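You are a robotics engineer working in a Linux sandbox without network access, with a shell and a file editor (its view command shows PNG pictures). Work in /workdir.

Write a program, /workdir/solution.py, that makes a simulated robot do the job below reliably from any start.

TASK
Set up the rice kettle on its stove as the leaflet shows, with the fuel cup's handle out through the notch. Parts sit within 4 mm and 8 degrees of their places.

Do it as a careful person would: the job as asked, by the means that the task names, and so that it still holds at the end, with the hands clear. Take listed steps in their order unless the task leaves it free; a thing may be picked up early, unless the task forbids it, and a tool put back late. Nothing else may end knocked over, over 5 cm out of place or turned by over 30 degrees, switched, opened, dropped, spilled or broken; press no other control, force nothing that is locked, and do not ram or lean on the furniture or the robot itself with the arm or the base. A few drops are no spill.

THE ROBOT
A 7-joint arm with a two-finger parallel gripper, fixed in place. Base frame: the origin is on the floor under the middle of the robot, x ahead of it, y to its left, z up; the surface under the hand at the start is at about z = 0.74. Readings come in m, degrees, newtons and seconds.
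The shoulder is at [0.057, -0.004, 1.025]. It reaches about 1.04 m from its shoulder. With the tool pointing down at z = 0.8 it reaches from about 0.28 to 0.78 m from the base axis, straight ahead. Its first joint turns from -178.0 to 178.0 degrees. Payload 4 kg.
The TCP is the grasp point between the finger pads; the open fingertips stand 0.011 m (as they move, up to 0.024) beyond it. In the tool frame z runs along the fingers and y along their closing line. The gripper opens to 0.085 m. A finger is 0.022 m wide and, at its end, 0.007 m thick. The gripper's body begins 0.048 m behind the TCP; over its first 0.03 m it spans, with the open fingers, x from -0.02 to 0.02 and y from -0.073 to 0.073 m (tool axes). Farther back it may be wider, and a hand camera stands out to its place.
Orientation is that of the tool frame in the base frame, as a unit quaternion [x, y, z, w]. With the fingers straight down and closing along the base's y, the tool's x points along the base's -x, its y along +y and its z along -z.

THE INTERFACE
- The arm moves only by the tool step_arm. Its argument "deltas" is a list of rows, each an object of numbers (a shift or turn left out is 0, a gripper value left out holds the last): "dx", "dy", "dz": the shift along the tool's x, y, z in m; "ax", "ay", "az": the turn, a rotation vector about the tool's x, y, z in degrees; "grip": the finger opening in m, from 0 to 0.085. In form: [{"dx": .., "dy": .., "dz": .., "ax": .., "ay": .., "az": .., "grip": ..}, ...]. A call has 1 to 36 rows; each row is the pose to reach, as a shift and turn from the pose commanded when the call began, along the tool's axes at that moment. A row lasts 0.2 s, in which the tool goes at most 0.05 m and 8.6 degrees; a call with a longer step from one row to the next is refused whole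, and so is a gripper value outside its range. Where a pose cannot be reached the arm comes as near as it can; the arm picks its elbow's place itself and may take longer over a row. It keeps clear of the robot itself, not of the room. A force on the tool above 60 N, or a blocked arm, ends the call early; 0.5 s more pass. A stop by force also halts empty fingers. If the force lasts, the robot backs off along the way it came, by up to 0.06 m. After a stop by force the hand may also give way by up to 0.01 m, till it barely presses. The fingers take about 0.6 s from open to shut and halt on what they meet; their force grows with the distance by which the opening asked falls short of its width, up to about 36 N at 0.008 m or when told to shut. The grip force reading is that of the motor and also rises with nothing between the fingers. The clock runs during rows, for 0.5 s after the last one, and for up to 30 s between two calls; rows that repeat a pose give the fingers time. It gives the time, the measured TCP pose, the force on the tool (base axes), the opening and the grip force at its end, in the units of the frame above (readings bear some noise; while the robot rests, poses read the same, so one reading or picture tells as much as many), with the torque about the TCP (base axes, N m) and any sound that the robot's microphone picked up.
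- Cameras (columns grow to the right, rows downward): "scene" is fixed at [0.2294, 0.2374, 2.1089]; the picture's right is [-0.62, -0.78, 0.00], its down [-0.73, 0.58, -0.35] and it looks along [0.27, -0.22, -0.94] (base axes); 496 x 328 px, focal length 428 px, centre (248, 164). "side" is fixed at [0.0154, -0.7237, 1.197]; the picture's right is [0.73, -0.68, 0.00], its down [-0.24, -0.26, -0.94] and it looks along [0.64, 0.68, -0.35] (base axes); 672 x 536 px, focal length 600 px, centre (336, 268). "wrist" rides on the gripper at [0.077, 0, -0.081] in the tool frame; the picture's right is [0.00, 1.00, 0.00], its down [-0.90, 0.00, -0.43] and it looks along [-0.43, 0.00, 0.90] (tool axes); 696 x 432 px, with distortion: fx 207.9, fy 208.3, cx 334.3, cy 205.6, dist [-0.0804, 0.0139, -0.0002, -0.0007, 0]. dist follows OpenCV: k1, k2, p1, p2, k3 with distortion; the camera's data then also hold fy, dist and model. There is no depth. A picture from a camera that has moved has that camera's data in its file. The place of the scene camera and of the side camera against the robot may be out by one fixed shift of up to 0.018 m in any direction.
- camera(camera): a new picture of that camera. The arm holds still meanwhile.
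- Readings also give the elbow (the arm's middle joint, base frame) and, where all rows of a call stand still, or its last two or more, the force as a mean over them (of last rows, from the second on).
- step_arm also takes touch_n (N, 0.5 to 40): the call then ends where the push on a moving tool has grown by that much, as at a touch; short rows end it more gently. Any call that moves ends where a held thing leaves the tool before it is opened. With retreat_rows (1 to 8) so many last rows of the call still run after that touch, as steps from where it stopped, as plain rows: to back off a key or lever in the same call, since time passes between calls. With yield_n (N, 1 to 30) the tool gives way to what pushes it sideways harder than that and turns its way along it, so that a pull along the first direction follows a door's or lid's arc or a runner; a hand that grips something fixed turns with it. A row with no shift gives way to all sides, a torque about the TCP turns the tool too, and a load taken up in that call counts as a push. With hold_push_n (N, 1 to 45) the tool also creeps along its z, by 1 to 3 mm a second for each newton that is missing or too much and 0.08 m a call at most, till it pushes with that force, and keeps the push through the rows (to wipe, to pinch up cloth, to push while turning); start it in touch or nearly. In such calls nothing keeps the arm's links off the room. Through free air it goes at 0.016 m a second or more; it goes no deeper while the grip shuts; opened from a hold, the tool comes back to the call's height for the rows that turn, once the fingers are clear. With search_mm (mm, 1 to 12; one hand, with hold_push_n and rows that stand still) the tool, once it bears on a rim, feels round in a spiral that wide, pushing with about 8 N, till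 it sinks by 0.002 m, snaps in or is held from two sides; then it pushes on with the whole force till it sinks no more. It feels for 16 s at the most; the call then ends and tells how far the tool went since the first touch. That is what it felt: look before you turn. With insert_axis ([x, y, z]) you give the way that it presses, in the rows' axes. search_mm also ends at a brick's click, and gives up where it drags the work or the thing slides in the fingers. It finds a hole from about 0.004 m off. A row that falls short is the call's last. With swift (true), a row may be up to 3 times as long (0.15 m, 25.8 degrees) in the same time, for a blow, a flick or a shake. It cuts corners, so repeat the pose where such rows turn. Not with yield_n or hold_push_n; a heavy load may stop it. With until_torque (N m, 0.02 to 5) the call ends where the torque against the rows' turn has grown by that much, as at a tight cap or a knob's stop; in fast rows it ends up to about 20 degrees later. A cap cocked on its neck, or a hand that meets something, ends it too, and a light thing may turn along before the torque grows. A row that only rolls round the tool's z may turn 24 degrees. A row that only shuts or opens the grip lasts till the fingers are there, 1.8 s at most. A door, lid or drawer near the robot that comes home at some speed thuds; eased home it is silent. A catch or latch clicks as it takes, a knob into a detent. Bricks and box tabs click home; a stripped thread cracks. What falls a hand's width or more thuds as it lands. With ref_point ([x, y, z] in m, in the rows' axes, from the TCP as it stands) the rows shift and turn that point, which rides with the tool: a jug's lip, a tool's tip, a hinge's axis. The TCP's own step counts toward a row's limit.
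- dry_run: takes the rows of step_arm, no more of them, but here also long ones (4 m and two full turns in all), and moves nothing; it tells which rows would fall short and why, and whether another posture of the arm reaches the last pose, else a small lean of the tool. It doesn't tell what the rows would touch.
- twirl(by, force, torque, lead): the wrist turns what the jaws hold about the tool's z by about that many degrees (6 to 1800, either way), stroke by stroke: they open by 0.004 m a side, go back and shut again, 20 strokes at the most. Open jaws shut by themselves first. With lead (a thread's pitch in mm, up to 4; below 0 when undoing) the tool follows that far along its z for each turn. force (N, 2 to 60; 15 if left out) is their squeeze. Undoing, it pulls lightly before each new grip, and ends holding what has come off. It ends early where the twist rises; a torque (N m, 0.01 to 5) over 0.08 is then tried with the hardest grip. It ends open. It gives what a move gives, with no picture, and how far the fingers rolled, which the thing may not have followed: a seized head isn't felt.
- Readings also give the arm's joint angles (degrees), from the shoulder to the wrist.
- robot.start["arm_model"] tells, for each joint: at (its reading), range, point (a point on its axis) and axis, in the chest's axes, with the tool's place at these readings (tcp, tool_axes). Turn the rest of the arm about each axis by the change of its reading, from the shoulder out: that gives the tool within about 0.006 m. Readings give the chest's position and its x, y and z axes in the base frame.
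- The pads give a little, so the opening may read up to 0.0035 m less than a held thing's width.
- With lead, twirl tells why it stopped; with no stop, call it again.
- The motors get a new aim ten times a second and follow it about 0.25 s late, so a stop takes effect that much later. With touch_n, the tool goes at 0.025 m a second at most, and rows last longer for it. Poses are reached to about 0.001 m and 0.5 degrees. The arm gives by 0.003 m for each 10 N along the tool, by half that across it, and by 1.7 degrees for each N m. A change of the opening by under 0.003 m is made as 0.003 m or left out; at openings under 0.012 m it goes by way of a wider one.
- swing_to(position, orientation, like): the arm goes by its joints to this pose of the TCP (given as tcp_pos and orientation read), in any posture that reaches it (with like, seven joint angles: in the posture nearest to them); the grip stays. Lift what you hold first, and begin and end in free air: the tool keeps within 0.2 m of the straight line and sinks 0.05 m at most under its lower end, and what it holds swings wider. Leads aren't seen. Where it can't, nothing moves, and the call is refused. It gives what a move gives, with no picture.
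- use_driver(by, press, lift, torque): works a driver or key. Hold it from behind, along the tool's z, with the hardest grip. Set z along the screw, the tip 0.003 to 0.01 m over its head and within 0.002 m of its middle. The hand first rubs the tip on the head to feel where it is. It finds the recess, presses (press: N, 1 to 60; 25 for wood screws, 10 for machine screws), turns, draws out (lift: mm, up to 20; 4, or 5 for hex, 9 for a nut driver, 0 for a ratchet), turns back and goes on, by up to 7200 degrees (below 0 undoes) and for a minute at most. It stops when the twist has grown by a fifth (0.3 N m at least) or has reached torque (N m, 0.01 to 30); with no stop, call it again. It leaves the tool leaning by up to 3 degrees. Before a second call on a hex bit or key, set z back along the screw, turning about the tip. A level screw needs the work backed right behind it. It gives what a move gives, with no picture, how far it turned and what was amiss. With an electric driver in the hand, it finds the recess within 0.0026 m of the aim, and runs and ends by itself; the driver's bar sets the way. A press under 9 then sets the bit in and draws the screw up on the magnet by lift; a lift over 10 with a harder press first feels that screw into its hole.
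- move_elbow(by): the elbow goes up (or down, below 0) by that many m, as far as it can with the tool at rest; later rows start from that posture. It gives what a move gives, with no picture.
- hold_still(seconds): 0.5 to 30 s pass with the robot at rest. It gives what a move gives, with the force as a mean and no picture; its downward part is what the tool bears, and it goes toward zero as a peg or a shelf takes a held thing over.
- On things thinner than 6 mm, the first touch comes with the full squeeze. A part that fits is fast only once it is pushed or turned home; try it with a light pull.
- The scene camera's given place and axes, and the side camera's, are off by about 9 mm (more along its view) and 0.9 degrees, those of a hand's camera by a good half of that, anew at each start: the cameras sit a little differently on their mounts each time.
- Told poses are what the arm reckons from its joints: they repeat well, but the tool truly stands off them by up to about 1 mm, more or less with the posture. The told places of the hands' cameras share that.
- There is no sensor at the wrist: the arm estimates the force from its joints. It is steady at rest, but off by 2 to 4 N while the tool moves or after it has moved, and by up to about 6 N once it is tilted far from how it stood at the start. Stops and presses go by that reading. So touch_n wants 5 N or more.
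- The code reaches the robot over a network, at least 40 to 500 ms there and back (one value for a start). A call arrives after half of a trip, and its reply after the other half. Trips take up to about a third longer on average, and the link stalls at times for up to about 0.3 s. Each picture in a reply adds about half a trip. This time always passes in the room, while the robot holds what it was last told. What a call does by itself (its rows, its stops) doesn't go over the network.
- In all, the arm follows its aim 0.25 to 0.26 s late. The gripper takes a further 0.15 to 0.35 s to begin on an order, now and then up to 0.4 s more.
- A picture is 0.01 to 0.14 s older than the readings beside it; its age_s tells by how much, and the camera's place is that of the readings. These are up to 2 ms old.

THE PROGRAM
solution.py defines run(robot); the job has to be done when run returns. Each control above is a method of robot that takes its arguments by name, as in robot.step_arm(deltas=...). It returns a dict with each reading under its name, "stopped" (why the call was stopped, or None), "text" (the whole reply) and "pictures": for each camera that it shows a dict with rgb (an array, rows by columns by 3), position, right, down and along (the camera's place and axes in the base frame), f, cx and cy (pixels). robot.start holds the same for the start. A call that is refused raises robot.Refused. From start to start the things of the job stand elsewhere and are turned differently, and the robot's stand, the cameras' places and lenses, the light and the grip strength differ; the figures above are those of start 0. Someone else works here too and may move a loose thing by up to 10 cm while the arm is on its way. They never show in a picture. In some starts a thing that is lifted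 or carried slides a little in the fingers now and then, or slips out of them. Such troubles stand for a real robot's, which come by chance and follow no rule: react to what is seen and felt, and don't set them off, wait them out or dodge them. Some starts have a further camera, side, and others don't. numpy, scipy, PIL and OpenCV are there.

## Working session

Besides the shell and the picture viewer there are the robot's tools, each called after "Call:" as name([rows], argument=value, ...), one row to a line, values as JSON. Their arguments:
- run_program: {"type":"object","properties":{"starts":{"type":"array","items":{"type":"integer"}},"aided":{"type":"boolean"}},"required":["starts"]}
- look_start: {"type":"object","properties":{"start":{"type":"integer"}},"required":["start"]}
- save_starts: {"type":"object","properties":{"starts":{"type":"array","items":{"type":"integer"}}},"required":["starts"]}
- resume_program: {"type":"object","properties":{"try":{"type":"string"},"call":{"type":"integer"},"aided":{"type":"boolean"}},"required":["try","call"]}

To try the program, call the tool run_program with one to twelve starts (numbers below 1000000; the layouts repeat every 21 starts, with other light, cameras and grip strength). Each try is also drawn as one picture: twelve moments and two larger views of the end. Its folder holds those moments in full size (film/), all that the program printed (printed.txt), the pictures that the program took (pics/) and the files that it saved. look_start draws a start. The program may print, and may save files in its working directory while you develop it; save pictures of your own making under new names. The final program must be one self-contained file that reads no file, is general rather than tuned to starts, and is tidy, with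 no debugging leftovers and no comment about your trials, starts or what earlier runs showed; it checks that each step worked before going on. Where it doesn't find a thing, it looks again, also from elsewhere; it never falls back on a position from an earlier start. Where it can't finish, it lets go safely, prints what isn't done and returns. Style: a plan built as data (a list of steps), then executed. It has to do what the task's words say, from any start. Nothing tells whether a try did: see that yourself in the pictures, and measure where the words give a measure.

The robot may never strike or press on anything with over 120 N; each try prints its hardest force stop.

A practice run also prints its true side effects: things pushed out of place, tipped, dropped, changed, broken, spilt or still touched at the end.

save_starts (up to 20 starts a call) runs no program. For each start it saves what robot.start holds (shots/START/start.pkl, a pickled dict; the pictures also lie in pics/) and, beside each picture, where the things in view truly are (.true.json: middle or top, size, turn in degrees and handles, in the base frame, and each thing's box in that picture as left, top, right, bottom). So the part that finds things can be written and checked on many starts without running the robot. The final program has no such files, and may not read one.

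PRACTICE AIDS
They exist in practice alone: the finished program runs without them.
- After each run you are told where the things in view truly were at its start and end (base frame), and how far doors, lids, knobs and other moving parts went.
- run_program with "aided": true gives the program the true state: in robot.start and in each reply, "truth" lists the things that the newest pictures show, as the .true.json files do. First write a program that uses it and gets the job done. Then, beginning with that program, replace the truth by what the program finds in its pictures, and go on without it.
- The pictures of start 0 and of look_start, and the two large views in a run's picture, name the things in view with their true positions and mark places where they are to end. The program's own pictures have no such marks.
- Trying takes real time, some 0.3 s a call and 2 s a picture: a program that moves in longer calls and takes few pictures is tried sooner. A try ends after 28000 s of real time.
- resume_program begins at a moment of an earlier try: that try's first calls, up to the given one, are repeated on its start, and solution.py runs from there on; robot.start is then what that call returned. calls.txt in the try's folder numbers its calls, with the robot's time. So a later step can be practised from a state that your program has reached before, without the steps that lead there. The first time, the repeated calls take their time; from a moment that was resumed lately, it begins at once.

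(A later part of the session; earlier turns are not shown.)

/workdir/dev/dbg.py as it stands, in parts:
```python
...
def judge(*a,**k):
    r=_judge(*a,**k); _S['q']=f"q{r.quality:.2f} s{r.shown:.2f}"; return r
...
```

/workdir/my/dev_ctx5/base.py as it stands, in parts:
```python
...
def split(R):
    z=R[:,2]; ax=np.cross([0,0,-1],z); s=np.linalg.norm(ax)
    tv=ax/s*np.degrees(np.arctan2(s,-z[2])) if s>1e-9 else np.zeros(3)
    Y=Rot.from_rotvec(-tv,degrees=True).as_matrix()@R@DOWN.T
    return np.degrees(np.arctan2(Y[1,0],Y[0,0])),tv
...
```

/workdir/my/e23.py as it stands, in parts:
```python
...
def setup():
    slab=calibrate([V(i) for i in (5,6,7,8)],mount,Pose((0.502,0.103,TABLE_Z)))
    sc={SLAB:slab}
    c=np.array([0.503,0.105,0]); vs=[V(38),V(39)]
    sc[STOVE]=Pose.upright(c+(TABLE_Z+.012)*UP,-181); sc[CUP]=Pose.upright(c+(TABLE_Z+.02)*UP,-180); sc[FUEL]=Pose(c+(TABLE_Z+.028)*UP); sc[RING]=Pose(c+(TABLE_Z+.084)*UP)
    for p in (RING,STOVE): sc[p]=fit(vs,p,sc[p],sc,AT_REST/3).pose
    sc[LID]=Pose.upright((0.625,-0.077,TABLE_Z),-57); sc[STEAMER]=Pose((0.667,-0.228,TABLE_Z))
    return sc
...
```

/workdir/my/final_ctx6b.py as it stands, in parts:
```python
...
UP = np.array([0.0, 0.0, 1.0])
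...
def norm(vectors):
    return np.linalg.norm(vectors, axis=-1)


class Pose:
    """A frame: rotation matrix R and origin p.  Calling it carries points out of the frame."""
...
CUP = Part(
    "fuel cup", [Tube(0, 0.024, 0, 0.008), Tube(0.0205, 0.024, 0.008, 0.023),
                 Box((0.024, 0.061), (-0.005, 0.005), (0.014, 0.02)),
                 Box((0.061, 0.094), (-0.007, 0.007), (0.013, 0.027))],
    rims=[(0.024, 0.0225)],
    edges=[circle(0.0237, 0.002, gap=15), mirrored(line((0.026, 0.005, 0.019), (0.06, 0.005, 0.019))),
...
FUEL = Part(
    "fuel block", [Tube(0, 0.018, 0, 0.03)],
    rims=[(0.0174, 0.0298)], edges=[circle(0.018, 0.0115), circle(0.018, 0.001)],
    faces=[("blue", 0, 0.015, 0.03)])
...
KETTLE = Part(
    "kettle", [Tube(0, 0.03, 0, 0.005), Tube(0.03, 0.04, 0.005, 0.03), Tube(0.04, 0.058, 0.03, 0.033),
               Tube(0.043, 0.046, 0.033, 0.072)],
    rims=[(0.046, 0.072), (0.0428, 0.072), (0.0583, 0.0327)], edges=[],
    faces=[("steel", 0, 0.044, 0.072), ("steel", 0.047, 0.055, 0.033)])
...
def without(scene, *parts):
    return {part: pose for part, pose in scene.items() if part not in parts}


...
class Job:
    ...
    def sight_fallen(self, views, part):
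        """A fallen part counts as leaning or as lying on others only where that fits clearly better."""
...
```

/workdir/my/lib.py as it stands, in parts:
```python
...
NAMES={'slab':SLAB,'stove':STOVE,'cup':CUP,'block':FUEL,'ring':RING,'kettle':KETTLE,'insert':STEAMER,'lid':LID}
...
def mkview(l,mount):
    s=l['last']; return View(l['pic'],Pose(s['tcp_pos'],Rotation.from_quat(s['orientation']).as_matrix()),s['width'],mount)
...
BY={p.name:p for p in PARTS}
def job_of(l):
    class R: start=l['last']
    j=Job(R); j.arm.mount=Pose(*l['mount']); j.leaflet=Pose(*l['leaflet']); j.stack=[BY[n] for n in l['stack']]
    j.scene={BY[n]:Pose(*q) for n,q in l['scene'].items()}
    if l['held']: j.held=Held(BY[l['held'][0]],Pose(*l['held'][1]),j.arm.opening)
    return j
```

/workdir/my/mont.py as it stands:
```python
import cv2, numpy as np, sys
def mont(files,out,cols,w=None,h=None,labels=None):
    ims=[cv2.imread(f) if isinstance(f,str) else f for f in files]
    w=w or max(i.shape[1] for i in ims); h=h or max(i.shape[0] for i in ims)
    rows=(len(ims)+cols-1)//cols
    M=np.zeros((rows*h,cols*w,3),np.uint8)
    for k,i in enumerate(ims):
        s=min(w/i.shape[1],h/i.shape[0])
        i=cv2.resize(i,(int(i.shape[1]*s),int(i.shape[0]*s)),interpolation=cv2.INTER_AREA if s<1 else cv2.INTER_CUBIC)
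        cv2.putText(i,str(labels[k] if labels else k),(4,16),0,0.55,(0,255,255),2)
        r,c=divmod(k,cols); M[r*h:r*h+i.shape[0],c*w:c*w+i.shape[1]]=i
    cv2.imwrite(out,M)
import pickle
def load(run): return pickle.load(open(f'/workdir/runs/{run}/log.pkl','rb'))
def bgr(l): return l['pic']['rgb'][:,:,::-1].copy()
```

View /workdir/my/o.png

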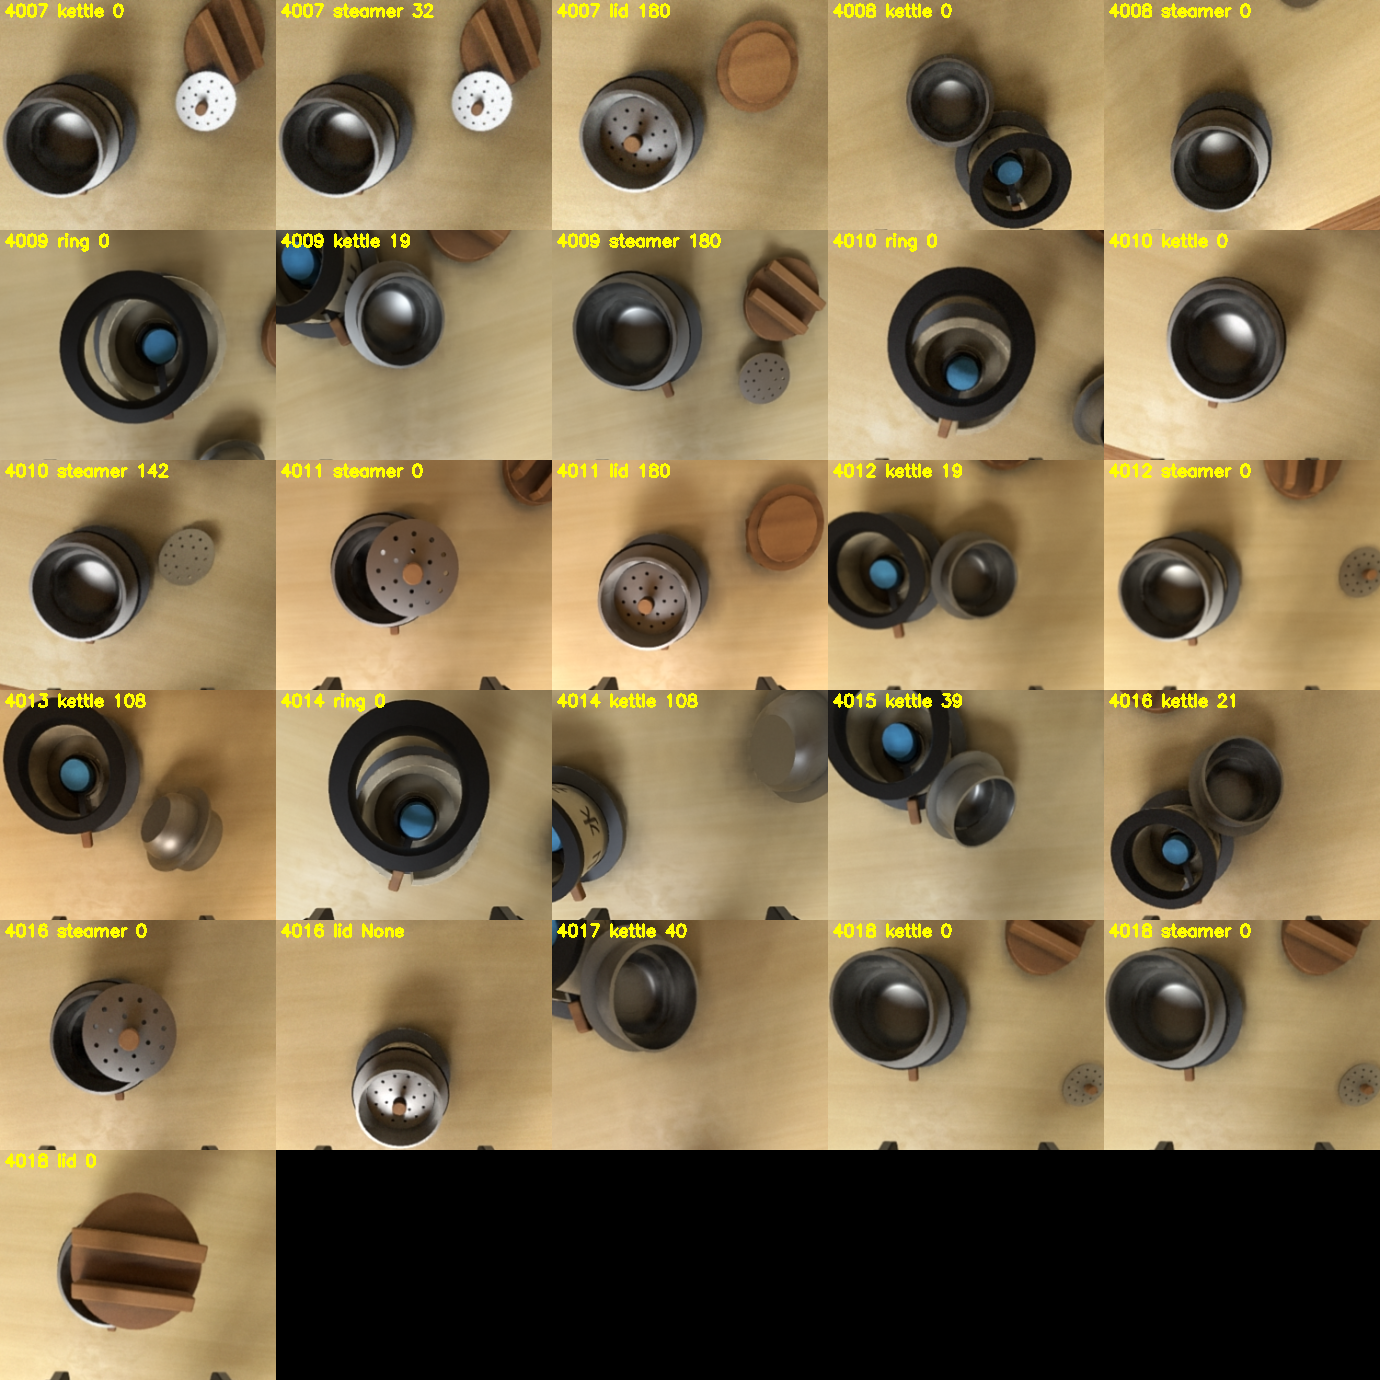

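```bash
cd /workdir/my; cat > e26.py <<'EOF'
# collect the three trace pictures of every logged fall (not the block)
from lib import *
from mont import load
out=[]
for d in sorted(glob.glob('/workdir/runs/0[3-5]*_start*/log.pkl')):
    n=d.split('/')[-2]; L=load(n); seen=set(); i=0
    while i+2<len(L):
        if all(l['tag'].endswith('trace') for l in L[i:i+3]):
            name=L[i]['tag'].split('recover:')[-1].split('/')[0]; part=BY.get(name)
            if part and part is not FUEL:
                T=[t for l in L[i:i+3] for t in l['truth'] or [] if NAMES.get(t['name'].split()[-1]) is part]
                if T:
                    t=T[0]; around=np.array(L[i]['scene'][name][0]); key=(name,tuple(np.round(t['centre'],2)),norm((around-t['centre'])[:2])<0.04)
                    if key not in seen and norm((around-t['centre'])[:2])<0.125 and t['tilt']<45:
                        seen.add(key); out.append((n,i,name,t,L[i:i+3]))
            i+=3
        else: i+=1
pickle.dump(out,open('falls.pkl','wb')); print(len(out))
EOF
python3 e26.py
cat > e27.py <<'EOF'
from lib import *
import sys,time
D=pickle.load(open('falls.pkl','rb')); k0=int(sys.argv[1]); bad=0; t0=time.time(); n_=0
if len(sys.argv)>2: exec(open(sys.argv[2]).read())
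for k,(n,i,name,t,ls) in enumerate(D):
    if k%2!=k0: continue
    j=job_of(ls[2]); part=BY[name]; vs=[mkview(l,j.arm.mount) for l in ls]; n_+=1
    pose=j.sight_fallen(vs,part)
    if pose is None: print(k,n,name,t['tilt'],'NONE'); bad+=1; continue
    mid=pose((0.035 if part is CUP else 0,0,part.height/2)); e=(mid-t['centre'])*1e3
    q=judge(vs,part,pose,without(j.scene,part)).quality
    if norm(e)>3.5 or abs(pose.tilt-t['tilt'])>4 or q<0.5: print(k,n,name,t['tilt'],round(pose.tilt),e.round(1),round(q,2),flush=True); bad+=norm(e)>5 or abs(pose.tilt-t['tilt'])>6
if k0==0:
    import e23
    sc=e23.setup(); j=job_of(D[0][4][0]); j.scene={**sc,KETTLE:Pose((0.49,0.06,0.855))}; j.leaflet=None
    import importlib
    sc={BY[p.name]:Pose(q.p,q.R) for p,q in j.scene.items()}; j.scene=sc
    vs=[]
    for i in (44,45,46):
        v=e23.V(i); v.__class__=View; vs.append(v)
    pose=j.sight_fallen(vs,KETTLE); print('3020',pose and (pose(0.036*UP).round(4),round(pose.tilt)),'truth 0.484 -0.005 0.785')
print('bad',bad,'of',n_,round((time.time()-t0)/n_,1),'s each')
EOF
cat > both.sh <<'EOF'
export OMP_NUM_THREADS=1 OPENBLAS_NUM_THREADS=1; f=$1; shift; (timeout 570 python3 $f 0 "$@" > a.txt 2>&1 &  timeout 570 python3 $f 1 "$@" > b.txt 2>&1; wait); cat a.txt b.txt
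EOF
bash both.sh e27.py
```

```text
41
2 034_start22 fuel cup 42 NONE
34 054_start4015 kettle 39 NONE
38 054_start4017 kettle 40 NONE
Traceback (most recent call last):
  File "/workdir/my/e27.py", line 15, in <module>
    sc=e23.setup(); j=job_of(D[0][4][0]); j.scene={**sc,KETTLE:Pose((0.49,0.06,0.855))}; j.leaflet=None
  File "/workdir/my/e23.py", line 12, in setup
    for p in (RING,STOVE): sc[p]=fit(vs,p,sc[p],sc,AT_REST/3).pose
                                 ~~~^^^^^^^^^^^^^^^^^^^^^^^^^
  File "<string>", line 476, in fit
  File "<string>", line 470, in fit_group
  File "<string>", line 376, in match
  File "<string>", line 355, in sees
AttributeError: 'Sighting' object has no attribute 'inverse'
37 054_start4017 kettle 40 NONE
bad 1 of 20 4.7 s each
```

```bash
cd /workdir/dev && cat build.sh && ./build.sh final && md5sum /workdir/solution.py /workdir/my/final_ctx6b.py /workdir/my/final_ctx6a.py && wc -l p*.py && ls /workdir/runs | tail -5
```

```text
#!/bin/bash
cd /workdir/dev
if [ "$1" = final ]; then cat p[1-9]_*.py > ../solution.py; else cat p[1-9]_*.py dbg.py $1 > ../solution.py; fi
python3 -c "import ast;ast.parse(open('../solution.py').read())"; wc -l ../solution.py
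1574 ../solution.py
eac6d70873334d5c7ce8c480261564e3  /workdir/solution.py
eac6d70873334d5c7ce8c480261564e3  /workdir/my/final_ctx6b.py
8dafa8c34ae8206b5044915a0f8a0b08  /workdir/my/final_ctx6a.py
  165 p1_geometry.py
  112 p2_parts.py
  398 p3_vision.py
  263 p4_arm.py
  636 p5_job.py
 1574 total
054_start4014
054_start4015
054_start4016
054_start4017
054_start4018
```

```bash
cd /workdir/dev && cat p1_geometry.py p2_parts.py
```

```text
"""Sets up the rice kettle set in the leaflet's order: stove, fuel cup, fuel, ring, kettle, steamer, lid.

The parts are found by fitting their known shapes to the hand camera's pictures.  Each is measured
before it is gripped, again in the hand just over its seat, and once more after it is let go.
A part that has been moved, has slipped or does not sit right is found again and placed afresh.
Lengths are in metres and angles in degrees.
"""
from collections import Counter
from contextlib import suppress
from dataclasses import dataclass
from functools import lru_cache
from itertools import product, takewhile

import cv2
import numpy as np
from scipy.spatial.transform import Rotation

TABLE_Z = 0.74
UP = np.array([0.0, 0.0, 1.0])


# ------------------------------------------------------------------------------------------ geometry

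def rot(vector):
    return Rotation.from_rotvec(vector, degrees=True).as_matrix()


def rotvec(matrix):
    return Rotation.from_matrix(matrix).as_rotvec(degrees=True)


def heading(yaw):
    return np.array([np.cos(np.radians(yaw)), np.sin(np.radians(yaw)), 0.0])


def bearing(vector):
    return np.degrees(np.arctan2(vector[1], vector[0]))


def wrap(angle, period=360.0):
    return (angle + period / 2) % period - period / 2


def norm(vectors):
    return np.linalg.norm(vectors, axis=-1)


class Pose:
    """A frame: rotation matrix R and origin p.  Calling it carries points out of the frame."""

    def __init__(self, p=(0.0, 0.0, 0.0), R=np.eye(3)):
        self.p, self.R = np.array(p, float), R

    @classmethod
    def upright(cls, p, yaw=0.0):
        return cls(p, rot(yaw * UP))

    @classmethod
    def of_step(cls, step):
        return cls(step[:3], rot(step[3:]))

    def __call__(self, points):
        return np.asarray(points) @ self.R.T + self.p

    def __matmul__(self, other):
        R = self.R @ other.R
        return Pose(self(other.p), 1.5 * R - 0.5 * R @ R.T @ R)  # keeps R orthonormal over long chains

    def __add__(self, shift):
        return Pose(self.p + shift, self.R)

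    @property
    def inverse(self):
        return Pose(-self.p @ self.R, self.R.T)

    @property
    def yaw(self):
        return bearing((self.R[0, 0] + self.R[1, 1], self.R[1, 0] - self.R[0, 1]))

    @property
    def tilt(self):
        return np.degrees(np.arccos(np.clip(self.R[2, 2], -1, 1)))


def slab_span(start, way, low, high):
    """The stretch of the parameter over which start + t * way lies between low and high."""
    way = np.where(np.abs(way) < 1e-9, 1e-9, way)
    first, second = (low - start) / way, (high - start) / way
    return np.minimum(first, second), np.maximum(first, second)


@dataclass
class Tube:
    """A solid round the z axis; a disc where the bore is 0."""
    bore: float
    radius: float
    foot: float
    top: float

    def blocks(self, points, eye, pad):
        way = eye - points
        enter, leave = slab_span(points[:, 2], way[:, 2], self.foot - pad, self.top + pad)
        enter, leave = np.maximum(enter, 0), np.minimum(leave, 1)
        flat, along = points[:, :2], way[:, :2]
        closest = np.clip(-(flat * along).sum(1) / ((along ** 2).sum(1) + 1e-12), enter, leave)
        near, first, last = (norm(flat + t[:, None] * along) for t in (closest, enter, leave))
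        return (enter < leave) & (near < self.radius + pad) & (np.maximum(first, last) > self.bore - pad)

    def distance(self, points):
        r, z = norm(points[:, :2]), points[:, 2]
        across = np.maximum(r - self.radius, self.bore - r) if self.bore else r - self.radius
        gaps = np.c_[across, np.maximum(z - self.top, self.foot - z)]
        return norm(np.maximum(gaps, 0)) + np.minimum(gaps.max(1), 0)

    def skin(self, spacing):
        levels = np.linspace(self.foot, self.top, 2 + int((self.top - self.foot) / spacing))
        return np.vstack([circle(self.radius, z, spacing=spacing)[:, :3] for z in levels])


class Box:
    """A solid given by its extents along x, y and z."""

    def __init__(self, x, y, z):
        self.low, self.high = np.sort([x, y, z]).T

    def blocks(self, points, eye, pad):
        enter, leave = slab_span(points, eye - points, self.low - pad, self.high + pad)
        return np.maximum(enter.max(1), 0) < np.minimum(leave.min(1), 1)

    def distance(self, points):
        gaps = np.maximum(self.low - points, points - self.high)
        return norm(np.maximum(gaps, 0)) + np.minimum(gaps.max(1), 0)

    def skin(self, spacing):
        axes = [np.linspace(a, b, 2 + int((b - a) / spacing)) for a, b in zip(self.low, self.high)]
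        points = np.stack(np.meshgrid(*axes), -1).reshape(-1, 3)
        return points[self.distance(points) > -1e-6]


def circle(radius, z, gap=0.0, spacing=0.003):
    """Edge points and their tangents round the z axis, leaving out `gap` degrees to either side of x."""
    count = max(12, int(2 * np.pi * radius / spacing))
    angles = (np.arange(count) + 0.5) * 2 * np.pi / count - np.pi
    angles = angles[np.abs(angles) > np.radians(gap)]
    c, s = np.cos(angles), np.sin(angles)
    return np.c_[radius * c, radius * s, z + 0 * c, -s, c, 0 * c]


def line(start, end, spacing=0.003):
    """Edge points and their tangents along a straight edge."""
    start, way = np.array(start), np.subtract(end, start)
    count = max(3, int(norm(way) / spacing))
    points = start + np.linspace(0, 1, count + 2)[1:-1, None] * way
    return np.c_[points, np.tile(way / norm(way), (count, 1))]


def outline(x, y, z):
    corners = [(x[0], y[0], z), (x[1], y[0], z), (x[1], y[1], z), (x[0], y[1], z)]
    return np.vstack([line(corners[i - 1], corners[i]) for i in range(4)])


def mirrored(edge):
    return np.vstack([edge, edge * [1, -1, 1, 1, -1, 1]])


# ------------------------------------------------------------------------------------------ the parts
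# A part's frame stands at the middle of its foot, with x toward the front of the finished set.

@dataclass(eq=False, repr=False)
class Part:
    name: str
    solids: list
    rims: list           # (radius, height) of the round edges that show from above
    edges: list          # further edges
    faces: list          # (colour, inner radius, outer radius, height) of what shows from above
    period: float = 0.0  # the turn after which it looks the same; 0 for a round part
    gap: float = 0.0     # half the angle over which the rims are broken at the front
    blanks: tuple = ()   # lines along which no edge shows

    def __post_init__(self):
        rims = [circle(radius, z, self.gap, min(0.003, radius / 6)) for radius, z in self.rims]
        self.points, self.tangents = np.hsplit(np.vstack(rims + self.edges), 2)
        self.traces = np.vstack(rims + self.edges + list(self.blanks))
        self.skin = np.vstack([solid.skin(0.012) for solid in self.solids])
        self.height = self.skin[:, 2].max()
        self.radius = max(solid.radius for solid in self.solids if isinstance(solid, Tube))

    def distance(self, points):
        return np.min([solid.distance(points) for solid in self.solids], axis=0)


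SLAB = Part(
    "slab", [Tube(0, 0.078, 0, 0.012), Tube(0.0595, 0.078, 0.012, 0.019)],
    rims=[(0.0777, 0.019), (0.0594, 0.019)], edges=[circle(0.0777, 0.002)],
    faces=[("slate", 0, 0.074, 0.019)])
STOVE = Part(
    "stove", [Tube(0, 0.058, 0, 0.008), Tube(0.05, 0.058, 0.008, 0.08)],
    rims=[(0.0578, 0.08), (0.0502, 0.08)],
    edges=[circle(0.058, 0.002), mirrored(line((0.049, 0.0097, 0.08), (0.057, 0.0109, 0.08), spacing=0.0007)),
           mirrored(line((0.049, 0.0097, 0.02), (0.049, 0.0097, 0.08))),
           mirrored(line((0.057, 0.0109, 0.02), (0.057, 0.0109, 0.08)))],
    faces=[("clay", 0.052, 0.056, 0.08)], period=360, gap=13,
    blanks=[line((x, -0.007, 0.08), (x, 0.007, 0.08), spacing=0.0007) for x in (0.05, 0.0576)])
CUP = Part(
    "fuel cup", [Tube(0, 0.024, 0, 0.008), Tube(0.0205, 0.024, 0.008, 0.023),
                 Box((0.024, 0.061), (-0.005, 0.005), (0.014, 0.02)),
                 Box((0.061, 0.094), (-0.007, 0.007), (0.013, 0.027))],
    rims=[(0.024, 0.0225)],
    edges=[circle(0.0237, 0.002, gap=15), mirrored(line((0.026, 0.005, 0.019), (0.06, 0.005, 0.019))),
           outline((0.061, 0.094), (-0.007, 0.007), 0.0252),
           line((0.094, -0.004, 0.0252), (0.094, 0.004, 0.0252), spacing=0.001)],
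    faces=[("iron", 0, 0.021, 0.023)], period=360, gap=15)
FUEL = Part(
    "fuel block", [Tube(0, 0.018, 0, 0.03)],
    rims=[(0.0174, 0.0298)], edges=[circle(0.018, 0.0115), circle(0.018, 0.001)],
    faces=[("blue", 0, 0.015, 0.03)])
RING = Part(
    "ring", [Tube(0.045, 0.049, 0, 0.008), Tube(0.045, 0.061, 0.008, 0.018)],
    rims=[(0.0609, 0.018), (0.0462, 0.018)], edges=[circle(0.0607, 0.0085), circle(0.045, 0)],
    faces=[("iron", 0.048, 0.058, 0.018)])
KETTLE = Part(
    "kettle", [Tube(0, 0.03, 0, 0.005), Tube(0.03, 0.04, 0.005, 0.03), Tube(0.04, 0.058, 0.03, 0.033),
               Tube(0.043, 0.046, 0.033, 0.072)],
    rims=[(0.046, 0.072), (0.0428, 0.072), (0.0583, 0.0327)], edges=[],
    faces=[("steel", 0, 0.044, 0.072), ("steel", 0.047, 0.055, 0.033)])
STEAMER = Part(
    "steamer", [Tube(0, 0.041, 0, 0.003), Tube(0, 0.003, 0.003, 0.016), Tube(0, 0.008, 0.016, 0.03)],
    rims=[(0.0411, 0.003), (0.0077, 0.029)], edges=[],
    faces=[("polished", 0.016, 0.038, 0.003), ("wood", 0, 0.005, 0.027)])
LID = Part(
    "lid", [Tube(0, 0.041, 0, 0.006), Tube(0, 0.053, 0.006, 0.018),
            Box((0.012, 0.024), (-0.047, 0.047), (0.018, 0.042)),
            Box((-0.024, -0.012), (-0.047, 0.047), (0.018, 0.042))],
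    rims=[(0.053, 0.0185)],
    edges=[circle(0.053, 0.006), outline((0.012, 0.024), (-0.047, 0.047), 0.0402),
           outline((-0.024, -0.012), (-0.047, 0.047), 0.0402)],
    faces=[("wood", 0, 0.049, 0.025)], period=180)
FUEL_MIDDLE = 0.015 * UP
PARTS = [SLAB, FUEL, LID, RING, CUP, KETTLE, STOVE, STEAMER]

# Mean and spread of log(red / green), log(blue / green) and log(green), all relative to the table top.
COLOURS = {
    "table": ((0.0, -0.01, 0.0), (0.06, 0.08, 0.6)),
    "paper": ((-0.12, 0.32, 0.1), (0.08, 0.1, 0.35)),
    "slate": ((-0.13, 0.32, -0.65), (0.09, 0.11, 0.45)),
    "clay": ((-0.05, 0.11, 0.1), (0.07, 0.11, 0.5)),
    "iron": ((-0.07, 0.2, -1.7), (0.14, 0.24, 0.6)),
    "blue": ((-0.7, 0.54, -0.1), (0.3, 0.25, 0.8)),
    "steel": ((-0.07, 0.2, -0.9), (0.1, 0.16, 0.7)),
    "polished": ((-0.04, 0.15, -0.3), (0.1, 0.16, 0.8)),
    "wood": ((0.2, -0.12, -0.65), (0.1, 0.13, 0.6)),
}


# ------------------------------------------------------------------------------------------ the hand

def fingertip(opening):
    """How far the fingertips stand beyond the TCP; they swing forward as the jaws shut."""
    return np.sqrt(0.057 ** 2 - (opening / 2 - 0.0055) ** 2) - 0.0328


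def finger_boxes(opening):
    half, tip = opening / 2, fingertip(opening)
    boxes = [Box((-0.02, 0.02), (-0.04, 0.04), (-0.08, -0.048))]
    for side in (1, -1):
        boxes += [Box((-0.011, 0.011), (side * half, side * (half + 0.007)), (tip - 0.006, tip)),
                  Box((-0.011, 0.011), (side * half, side * (half + 0.014)), (tip - 0.043, tip - 0.006)),
                  Box((-0.018, 0.018), (side * half, side * (half + 0.036)), (tip - 0.058, tip - 0.043)),
                  Box((-0.02, 0.02), (side * min(half, 0.025), side * (0.063 + 0.3 * half)), (-0.09, tip - 0.058))]
    return boxes


WRIST_BOXES = [Box((-0.053, 0.04), (-0.04, 0.04), (-0.13, -0.078)),
               Box((0.04, 0.1), (-0.018, 0.018), (-0.115, -0.07)),
               Box((-0.046, 0.083), (-0.047, 0.047), (-0.2, -0.128))]
```

```bash
cd /workdir/dev && cat p3_vision.py
```

```text
# ------------------------------------------------------------------------------------------ vision

CELL = 0.0025
TABLE_GRID = np.moveaxis(np.mgrid[0.2:1.02:CELL, -0.7:0.78:CELL, 0:1], 0, -1)[:, :, 0]

# How far a pose may be from its guess: shifts along and turns about x, y and z.
AT_REST = np.array([0.01, 0.01, 0.0001, 0.05, 0.05, 10.0])
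UNMOVED = np.array([0.003, 0.003, 0.0001, 0.05, 0.05, 1.0])
UNSETTLED = np.array([0.004, 0.004, 0.003, 2.5, 2.5, 4.0])
FALLEN = np.array([0.004, 0.004, 0.004, 6.0, 6.0, 6.0])
IN_HAND = np.array([0.002, 0.001, 0.002, 1.5, 2.0, 2.0])
MOUNT = np.array([0.005, 0.005, 0.008, 0.6, 0.6, 0.6])


class View:
    """A picture of the hand camera.  `mount` is the camera's true frame in its told frame."""

    def __init__(self, picture, hand, opening, mount):
        u, _, vt = np.linalg.svd(np.c_[picture["right"], picture["down"], picture["along"]])
        self.told, self.hand, self.mount = Pose(picture["position"], u @ vt), hand, mount
        self.focal = np.array([picture["f"], picture.get("fy", picture["f"])])
        self.centre = np.array([picture["cx"], picture["cy"]])
        self.distortion = picture.get("dist", np.zeros(5))
        self.rgb = cv2.GaussianBlur(np.asarray(picture["rgb"], np.float32), (0, 0), 0.7)
        self.free = self._free_of_fingers(opening)
        self.tints = self._tints()
        self.blue = cv2.erode(np.clip((-self.tints[..., 0] - 0.15) / 0.2, 0, 1), np.ones((3, 3))) * self.free
        gx, gy = (cv2.Sobel(self.rgb, cv2.CV_32F, *order, scale=1 / 8) for order in ((1, 0), (0, 1)))
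        level = cv2.blur(self.rgb.mean(2), (5, 5))[..., None] + 60
        self.slopes = np.dstack([(gx * gx).sum(2), (gx * gy).sum(2), (gy * gy).sum(2)]) / level ** 2

    @property
    def camera(self):
        return self.told @ self.mount

    def project(self, points):
        local = self.camera.inverse(points)
        depth = np.maximum(local[..., 2], 1e-3)
        x, y = local[..., 0] / depth, local[..., 1] / depth
        k1, k2, p1, p2, k3 = self.distortion
        r2 = x * x + y * y
        gain = 1 + r2 * (k1 + r2 * (k2 + r2 * k3))
        bent = np.stack([x * gain + 2 * p1 * x * y + p2 * (r2 + 2 * x * x),
                         y * gain + 2 * p2 * x * y + p1 * (r2 + 2 * y * y)], -1)
        return np.clip(bent * self.focal + self.centre, -5000, 5000)

    def _free_of_fingers(self, opening):
        free = np.zeros(self.rgb.shape[:2], np.uint8)
        free[2:-2, 2:-2] = 1
        for box in finger_boxes(opening):
            pixels = self.project(self.hand(box.skin(0.03)))
            cv2.fillConvexPoly(free, cv2.convexHull(pixels.round().astype(np.int32)), 0)
        return cv2.erode(free, np.ones((9, 9), np.uint8)).astype(np.float32)

    def _tints(self):
        red, green, blue = np.moveaxis(np.log(self.rgb + 8), -1, 0)
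        tints = np.dstack([red - green, blue - green, green])
        table = (TABLE_GRID[::5, ::5] + TABLE_Z * UP).reshape(-1, 3)
        table = table[(table[:, 0] < 0.8) & (np.abs(table[:, 1]) < 0.55)]
        samples = self.sample(tints, self.project(table[self.sees(table, {})]))
        return tints - np.median(samples[samples[:, 1] <= np.percentile(samples[:, 1], 80)], axis=0)

    @staticmethod
    def sample(image, pixels):
        flat = pixels.astype(np.float32).reshape(-1, 2)
        rows = np.pad(flat, ((0, 256 - len(flat) % 256), (0, 0))).reshape(-1, 256, 2)
        values = cv2.remap(image, rows, None, cv2.INTER_LINEAR).reshape(-1, *image.shape[2:])
        return values[:len(flat)].reshape(pixels.shape[:-1] + image.shape[2:])

    def likeness(self, colour, pixels):
        mean, spread = COLOURS[colour]
        return np.exp(-0.5 * (((self.sample(self.tints, pixels) - mean) / spread) ** 2).sum(-1))

    def sees(self, points, scene, own=None):
        """Which points are in the picture, and hidden neither by the fingers nor by a part of the scene."""
        seen = self.sample(self.free, self.project(points)) > 0.99
        for part, pose in scene.items():
            local, eye = pose.inverse(points), pose.inverse(self.camera.p)
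            for solid in part.solids:
                seen &= ~solid.blocks(local, eye, -0.0008 if part is own else 0.0003)
        return seen

    def normals(self, points, tangents):
        pixels = self.project(points)
        along = self.project(points + 0.001 * tangents) - pixels
        return pixels, along[..., ::-1] * [1, -1] / (norm(along)[..., None] + 1e-9)

    def edginess(self, pixels, normals):
        """From 0 to 1, how clearly the picture has an edge across each normal."""
        xx, xy, yy = np.moveaxis(self.sample(self.slopes, pixels), -1, 0)
        nx, ny = np.moveaxis(normals, -1, 0)
        across = np.maximum(xx * nx * nx + 2 * xy * nx * ny + yy * ny * ny, 0)
        slope = np.sqrt(across)
        return slope / (slope + 0.015) * (across / (xx + yy + 4e-5)) ** 3

    def match(self, part, pose, scene, reach):
        """Pairs the part's visible edge points with the picture's edges up to `reach` pixels away."""
        points = pose(part.points)
        seen = self.sees(points, {**scene, part: pose}, own=part)
        pixels, normals = self.normals(points[seen], part.tangents[seen] @ pose.R.T)
        offsets = np.arange(-reach - 1, reach + 1.01, 0.25)
        profiles = sum(self.sample(self.rgb, (pixels + side * normals[:, ::-1] * [1, -1])[:, None]
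                                   + offsets[:, None] * normals[:, None]) for side in (-1, 0, 1)) / 3
        steps, offsets = norm(profiles[:, 6:] - profiles[:, :-6]), offsets[3:-3]
        before, here, after, offsets = steps[:, :-2], steps[:, 1:-1], steps[:, 2:], offsets[1:-1]
        peaks = here * (here >= before) * (here >= after) * np.exp(-0.5 * (offsets / reach) ** 2)
        best = np.arange(len(pixels)), peaks.argmax(1)
        fine = (before - after)[best] / np.minimum((before - 2 * here + after)[best], -1e-6) / 8
        found = pixels + (offsets[best[1]] + np.clip(fine, -0.25, 0.25))[:, None] * normals
        weights = (peaks[best] > 0) * self.edginess(found, normals)
        return Match(self, part.points[seen], found, normals, weights)


@dataclass
class Match:
    view: View
    points: np.ndarray
    found: np.ndarray
    normals: np.ndarray
    weights: np.ndarray

    def misses(self, pose):
        return ((self.view.project(pose(self.points)) - self.found) * self.normals).sum(1)

    def support(self, pose):
        return (self.weights * np.exp(-0.5 * self.misses(pose) ** 2)).sum()


def solve(misses, weights, step, spread, tolerance):
    """Robust least squares on pixel misses, for a step that is expected within about `spread` of zero."""
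    for _ in range(3):
        errors = misses(step)
        slopes = np.array([misses(step + nudge) - errors for nudge in np.diag(spread / 100)]).T * 100
        weighted = slopes.T * weights / (1 + (errors / tolerance) ** 2) / 4
        step = step - spread * np.linalg.solve(weighted @ slopes + np.eye(len(step)), weighted @ errors + step / spread)
    return step


@dataclass
class Sighting:
    pose: Pose
    quality: float  # from 0 to 1, how well the edges agree with the pictures
    shown: float    # the share of the part's edges that was in sight

    @property
    def sure(self):
        return self.quality > 0.35 and self.shown > 0.12


def without(scene, *parts):
    return {part: pose for part, pose in scene.items() if part not in parts}


def clearance(points, scene):
    return min((part.distance(pose.inverse(points)).min() for part, pose in scene.items()), default=1.0)


def on_table(part, pose):
    return pose + (TABLE_Z - pose(part.skin)[:, 2].min()) * UP


def judge(views, part, pose, scene):
    matches = [view.match(part, pose, scene, 1.5) for view in views]
    count = sum(len(match.points) for match in matches)
    return Sighting(pose, sum(match.support(pose) for match in matches) / max(count, 1),
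                    count / len(part.points) / len(views))


def colour_match(view, part, pose, scene):
    """From 0 to 1, how well the faces of an upright part have their colours."""
    likeness = []
    for colour, inner, outer, z in part.faces:
        points = pose(np.vstack([circle(r, z)[:, :3] for r in np.linspace(inner, outer, 4)]))
        seen = view.sees(points, without(scene, part))
        if seen.sum() > 5:
            likeness.append(view.likeness(colour, view.project(points[seen])).mean())
    return min(1.0, np.mean(likeness) / 0.4) if likeness else 1.0


def fit_group(views, group, scene, spread, pivot):
    """Settles the edges of a rigid group of parts on the pictures', moving the group in the frame `pivot`."""
    def posed(step):
        motion = pivot @ Pose.of_step(step) @ pivot.inverse
        return {part: motion @ pose for part, pose in group.items()}

    def misses(step):
        poses = posed(step)
        return np.concatenate([match.misses(poses[part]) for part, match in matches])

    step = np.zeros(6)
    for reach in (3, 2, 1.5):
        now = {**scene, **posed(step)}
        matches = [(part, view.match(part, now[part], now, reach)) for part, view in product(group, views)]
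        step = solve(misses, np.concatenate([match.weights for _, match in matches]), step, spread, reach / 3)
    return posed(step)


def fit(views, part, guess, scene, spread, pivot=None):
    return judge(views, part, fit_group(views, {part: guess}, scene, spread, pivot or guess)[part], scene)


def grid(reach, step, heights=(0.0,)):
    ticks = np.arange(-reach, reach + step / 2, step)
    return np.array(list(product(ticks, ticks, heights)))


def tilted(pose, pivot, tilts, ways=range(0, 360, 45)):
    """The pose tilted about a point of its own, by each of the angles in each of the ways."""
    return [pose @ Pose(pivot, rot(tilt * heading(way))) @ Pose(-pivot) for tilt, way in product(tilts, ways)]


def overlay(view, part, pose, shifts, scene):
    """How well the part's edges lie on the picture's and its blanks do not, for each of the shifts."""
    points, tangents = pose(part.traces[:, :3]), part.traces[:, 3:] @ pose.R.T
    seen = view.sees(points, {**scene, part: pose}, own=part)
    pixels, normals = view.normals(points[seen] + shifts[:, None], tangents[seen])
    return (view.edginess(pixels, normals) - 0.25) @ np.where(np.flatnonzero(seen) < len(part.points), 1.0, -1.0)


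def best_overlay(views, part, poses, shifts, scene, handicap=0.0):
    scores = np.array([sum(overlay(view, part, pose, shifts, scene) for view in views) for pose in poses])
    pose, shift = np.unravel_index((scores * (1 - handicap)).argmax(), scores.shape)
    return poses[pose] + shifts[shift]


def best_upright(views, part, guess, scene, reach):
    """The best overlay within `reach` of the guess, turned any way about the part's own axis."""
    pose = best_overlay(views, part, [guess], grid(reach, 0.00125), scene)
    if not part.period:
        return pose
    turns = [pose @ Pose(R=rot(yaw * UP)) for yaw in np.arange(0, part.period, 2.5)]
    return best_overlay(views, part, turns, grid(0.001, 0.001), scene)


def find_near(view, part, guess, scene, reach=0.01):
    return fit([view], part, best_upright([view], part, guess, scene, reach), scene, AT_REST)


def find_in_hand(view, part, expected):
    """Looks for a held part that may have slid or swung between the pads."""
    pads = view.hand @ Pose((0, 0, 0.015))
    first = fit([view], part, expected, {}, IN_HAND, pads)
    swings = np.arange(-15, 16, 1.5) if part is CUP else np.arange(-4, 5, 2)
    slides = np.arange(-0.002, 0.0221, 0.001)
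    poses = [pads @ Pose(R=rot((0, swing, 0))) @ pads.inverse @ expected for swing in swings]
    handicap = np.abs(swings)[:, None] / 100 + np.abs(slides) * 8
    slid = best_overlay([view], part, poses, -slides[:, None] * UP, {}, handicap)
    second = fit([view], part, slid, {}, IN_HAND, pads)
    return second if second.quality > first.quality + 0.05 else first


def find_seated(views, part, seated, scene):
    """Looks for a part near its seated pose; it counts as hung up on one side only where that fits clearly better."""
    level = fit(views, part, best_upright(views, part, seated, scene, 0.00625), scene, AT_REST / 3)
    poses = tilted(seated, np.zeros(3), (3.5, 7, 11))
    poses = [pose + np.sin(np.radians(pose.tilt)) * part.radius * UP for pose in poses]
    guesses = [level.pose, best_overlay(views, part, poses, grid(0.006, 0.0015), scene)]
    askew = max((fit(views, part, guess, scene, UNSETTLED) for guess in guesses), key=lambda seen: seen.quality)
    return askew if askew.quality > level.quality + 0.07 else level


def likely_places(view, part, foot, count=4):
    """Where on a level at height `foot` the part's rims and colours show best."""
    ticks = np.arange(-33, 34) * CELL
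    across, along = np.meshgrid(ticks, ticks)
    radii, angles = np.hypot(along, across), 2 * np.arctan2(across, along)

    def gather(image, band, factor=1.0):
        return cv2.filter2D(image.astype(np.float32), -1, (band * factor / band.sum()).astype(np.float32))

    rims, colours = [], []
    for radius, z in part.rims:
        pixels = view.project(TABLE_GRID + (foot + z) * UP)
        flat = view.sample(view.rgb, pixels)
        gx, gy = np.gradient(flat / (flat.mean(2, keepdims=True) + 60) ** 0.5, axis=(0, 1))
        cos, sin, size = (gx * gx - gy * gy).sum(2), 2 * (gx * gy).sum(2), np.sqrt((gx * gx + gy * gy).sum(2))
        gain = view.sample(view.free, pixels) / (size + 0.5) / (size + 1e-6)
        band = np.exp(-0.5 * ((radii - radius) / CELL * 1.5) ** 2)
        rims.append(gather(cos * gain, band, np.cos(angles)) + gather(sin * gain, band, np.sin(angles)))
    for colour, inner, outer, z in part.faces:
        pixels = view.project(TABLE_GRID + (foot + z) * UP)
        likeness = view.likeness(colour, pixels) * view.sample(view.free, pixels)
        colours.append(gather(likeness, (radii >= inner) & (radii <= outer)))
    score = np.maximum(np.mean(rims, axis=0), 0) * np.mean(colours, axis=0)
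    peaks = np.argwhere((score == cv2.dilate(score, np.ones((9, 9)))) & (score > 0.04))
    peaks = peaks[np.argsort(-score[tuple(peaks.T)])]
    return [TABLE_GRID[tuple(peak)] + foot * UP for peak in peaks[:count]]


def find_fallen(views, part, around, scene):
    """Sightings of a part that has fallen from `around` and may lie on other parts, level or leaning."""
    places = [place for foot in np.arange(TABLE_Z, around[2] + 0.005, 0.008)
              for place in likely_places(views[1], part, foot, 3) if norm((place - around)[:2]) < 0.13]
    shifts = grid(0.002, 0.002)
    places.sort(key=lambda place: -sum(overlay(view, part, Pose(place), shifts, scene) for view in views).max())
    for place in places[:5]:
        pose, pivot = best_upright(views, part, Pose(place), scene, 0.0025), part.rims[0][1] * UP
        poses = [pose] + tilted(pose, pivot, (6, 12, 18, 24, 30), range(0, 360, 30))
        pose = best_overlay(views, part, poses, grid(0.002, 0.002, (-0.004, 0.0, 0.004)), scene)
        for _ in range(2):
            pose = fit(views, part, pose, scene, FALLEN).pose
        if clearance(pose(part.skin), scene) > -0.004 and pose(part.skin)[:, 2].min() > TABLE_Z - 0.004:
            yield judge(views, part, pose, scene)


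def bluest(views, places, scene):
    """The place that shows most blue in the pictures in which it is not hidden, or None."""
    seen = np.array([view.sees(places, scene) for view in views])
    blue = np.array([view.sample(cv2.GaussianBlur(view.blue, (0, 0), 6), view.project(places)) for view in views])
    votes = np.where(seen, blue - 0.25, 0).sum(0)
    return places[votes.argmax()] if votes.max() > 0.3 else None


@lru_cache(maxsize=None)
def blue_skin():
    """Evenly spaced points and their normals on the fuel block, but for its foil band."""
    face = grid(0.018, 0.003)[norm(grid(0.018, 0.003)) < 0.0179]
    side = np.vstack([circle(0.018, z)[:, :3] for z in np.arange(0.0132, 0.03, 0.003)])
    normals = np.vstack([0 * face - UP, 0 * face + UP, side * [1, 1, 0] / 0.018])
    return np.vstack([face, face + 0.03 * UP, side]), normals


def blue_overlay(view, pose, shifts, scene):
    """How much blue the fuel block's blue faces cover, less what else they cover, for each of the shifts."""
    points, normals = pose(blue_skin()[0]), blue_skin()[1] @ pose.R.T
    rays = view.camera.p - points
    sizes = (rays * normals).sum(1) / norm(rays)
    seen = (sizes > 0) & view.sees(points, scene)
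    return (2 * view.sample(view.blue, view.project(points[seen] + shifts[:, None])) - 1) @ sizes[seen]


def find_tumbled(views, middle, scene):
    """The pose of the fuel block near `middle`, whichever way up it lies; on the table, if that fits."""
    def scores(pose, shifts=np.zeros((1, 3))):
        return sum(blue_overlay(view, pose, shifts, scene) + 2 * overlay(view, FUEL, pose, shifts, scene)
                   for view in views)

    def ranked(poses, shifts):
        table = np.array([scores(pose, shifts) for pose in poses])
        return [poses[row] + shifts[table[row].argmax()] for row in np.argsort(-table.max(1))]

    start, cube = Pose(middle - FUEL_MIDDLE), grid(2, 1, range(-2, 3))
    ends = tilted(start, FUEL_MIDDLE, (0, 180), [0])
    poses = ranked(ends + tilted(start, FUEL_MIDDLE, range(30, 180, 30), range(0, 360, 30)), 0.005 * cube)
    poses = ranked(poses[:30], 0.002 * cube)[:6]
    for angle, step in ((15, 0.0015), (8, 0.001), (4, 0.0005)):
        poses = [ranked([pose] + tilted(pose, FUEL_MIDDLE, [angle]), step * cube)[0] for pose in poses]
    loose = fit(views, FUEL, ranked(poses, 0.0005 * cube)[0], scene, FALLEN / 2).pose

    poses = [on_table(FUEL, pose) for pose in ends + tilted(start, FUEL_MIDDLE, [90], range(0, 360, 6))]
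    pose = ranked(ranked(poses, grid(0.012, 0.003))[:20], grid(0.003, 0.00075))[0]
    resting = fit(views, FUEL, pose, scene, AT_REST / 3, Pose(pose(FUEL_MIDDLE))).pose
    return resting if clearance(resting(FUEL.skin), scene) > -0.003 and scores(resting) > 0.8 * scores(loose) else loose


def find_leaflet(view):
    """The middle of the leaflet's lower edge, with x pointing to the front, and how clearly it shows."""
    yaws, along = np.arange(150, 210, 0.5), np.linspace(-0.2, 0.2, 21)
    pixels = view.project(TABLE_GRID + TABLE_Z * UP)
    paper, table = (cv2.blur(view.likeness(colour, pixels) * view.sample(view.free, pixels), (3, 3))
                    for colour in ("paper", "table"))
    edge = np.roll(paper, -2, 0) * np.roll(table, 3, 0)
    middles = TABLE_GRID[:, ::4].reshape(-1, 3)
    middles = middles[(middles[:, 0] > 0.7) & (np.abs(middles[:, 1]) < 0.35)]
    scores = []
    for yaw in yaws:
        cells = (middles[:, None] + along[:, None] * heading(yaw + 90) - TABLE_GRID[0, 0]) / CELL
        scores.append(view.sample(edge.astype(np.float32), cells[..., 1::-1]).mean(1))
    yaw, middle = np.unravel_index(np.argmax(scores), (len(yaws), len(middles)))
    return np.max(scores), Pose.upright(middles[middle] + TABLE_Z * UP, yaws[yaw])


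def calibrate(views, mount, slab):
    """Corrects the camera's mount until the slab stands at one place in all the views; returns its sighting."""
    def apply(step):
        corrected = Pose.of_step(step[:6])
        mount.p, mount.R = corrected.p, corrected.R
        return slab + step[6:]

    def settle(depth):
        """The fit that begins with the camera this far along its view; it only finds edges that are near."""
        def misses(step):
            pose = apply(step)
            return np.concatenate([match.misses(pose) for match in matches])

        step = np.r_[0.0, 0.0, depth, np.zeros(6)]
        poses = [find_near(view, SLAB, apply(step), {}, 0.02).pose for view in views]
        for reach, tolerance in ((3, 30), (3, 1), (2, 0.7), (1.5, 0.5), (1.5, 0.5)):
            matches = [view.match(SLAB, pose, {}, reach) for view, pose in zip(views, poses)]
            weights = np.concatenate([match.weights for match in matches])
            step = solve(misses, weights, step, np.r_[MOUNT, 0.01, 0.01, 0.0005], tolerance)
            poses = [apply(step)] * len(views)
        return step

    steps = [settle(depth) for depth in np.linspace(-0.018, 0.018, 7)]
    return judge(views, SLAB, apply(max(steps, key=lambda step: judge(views, SLAB, apply(step), {}).quality)), {})
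```

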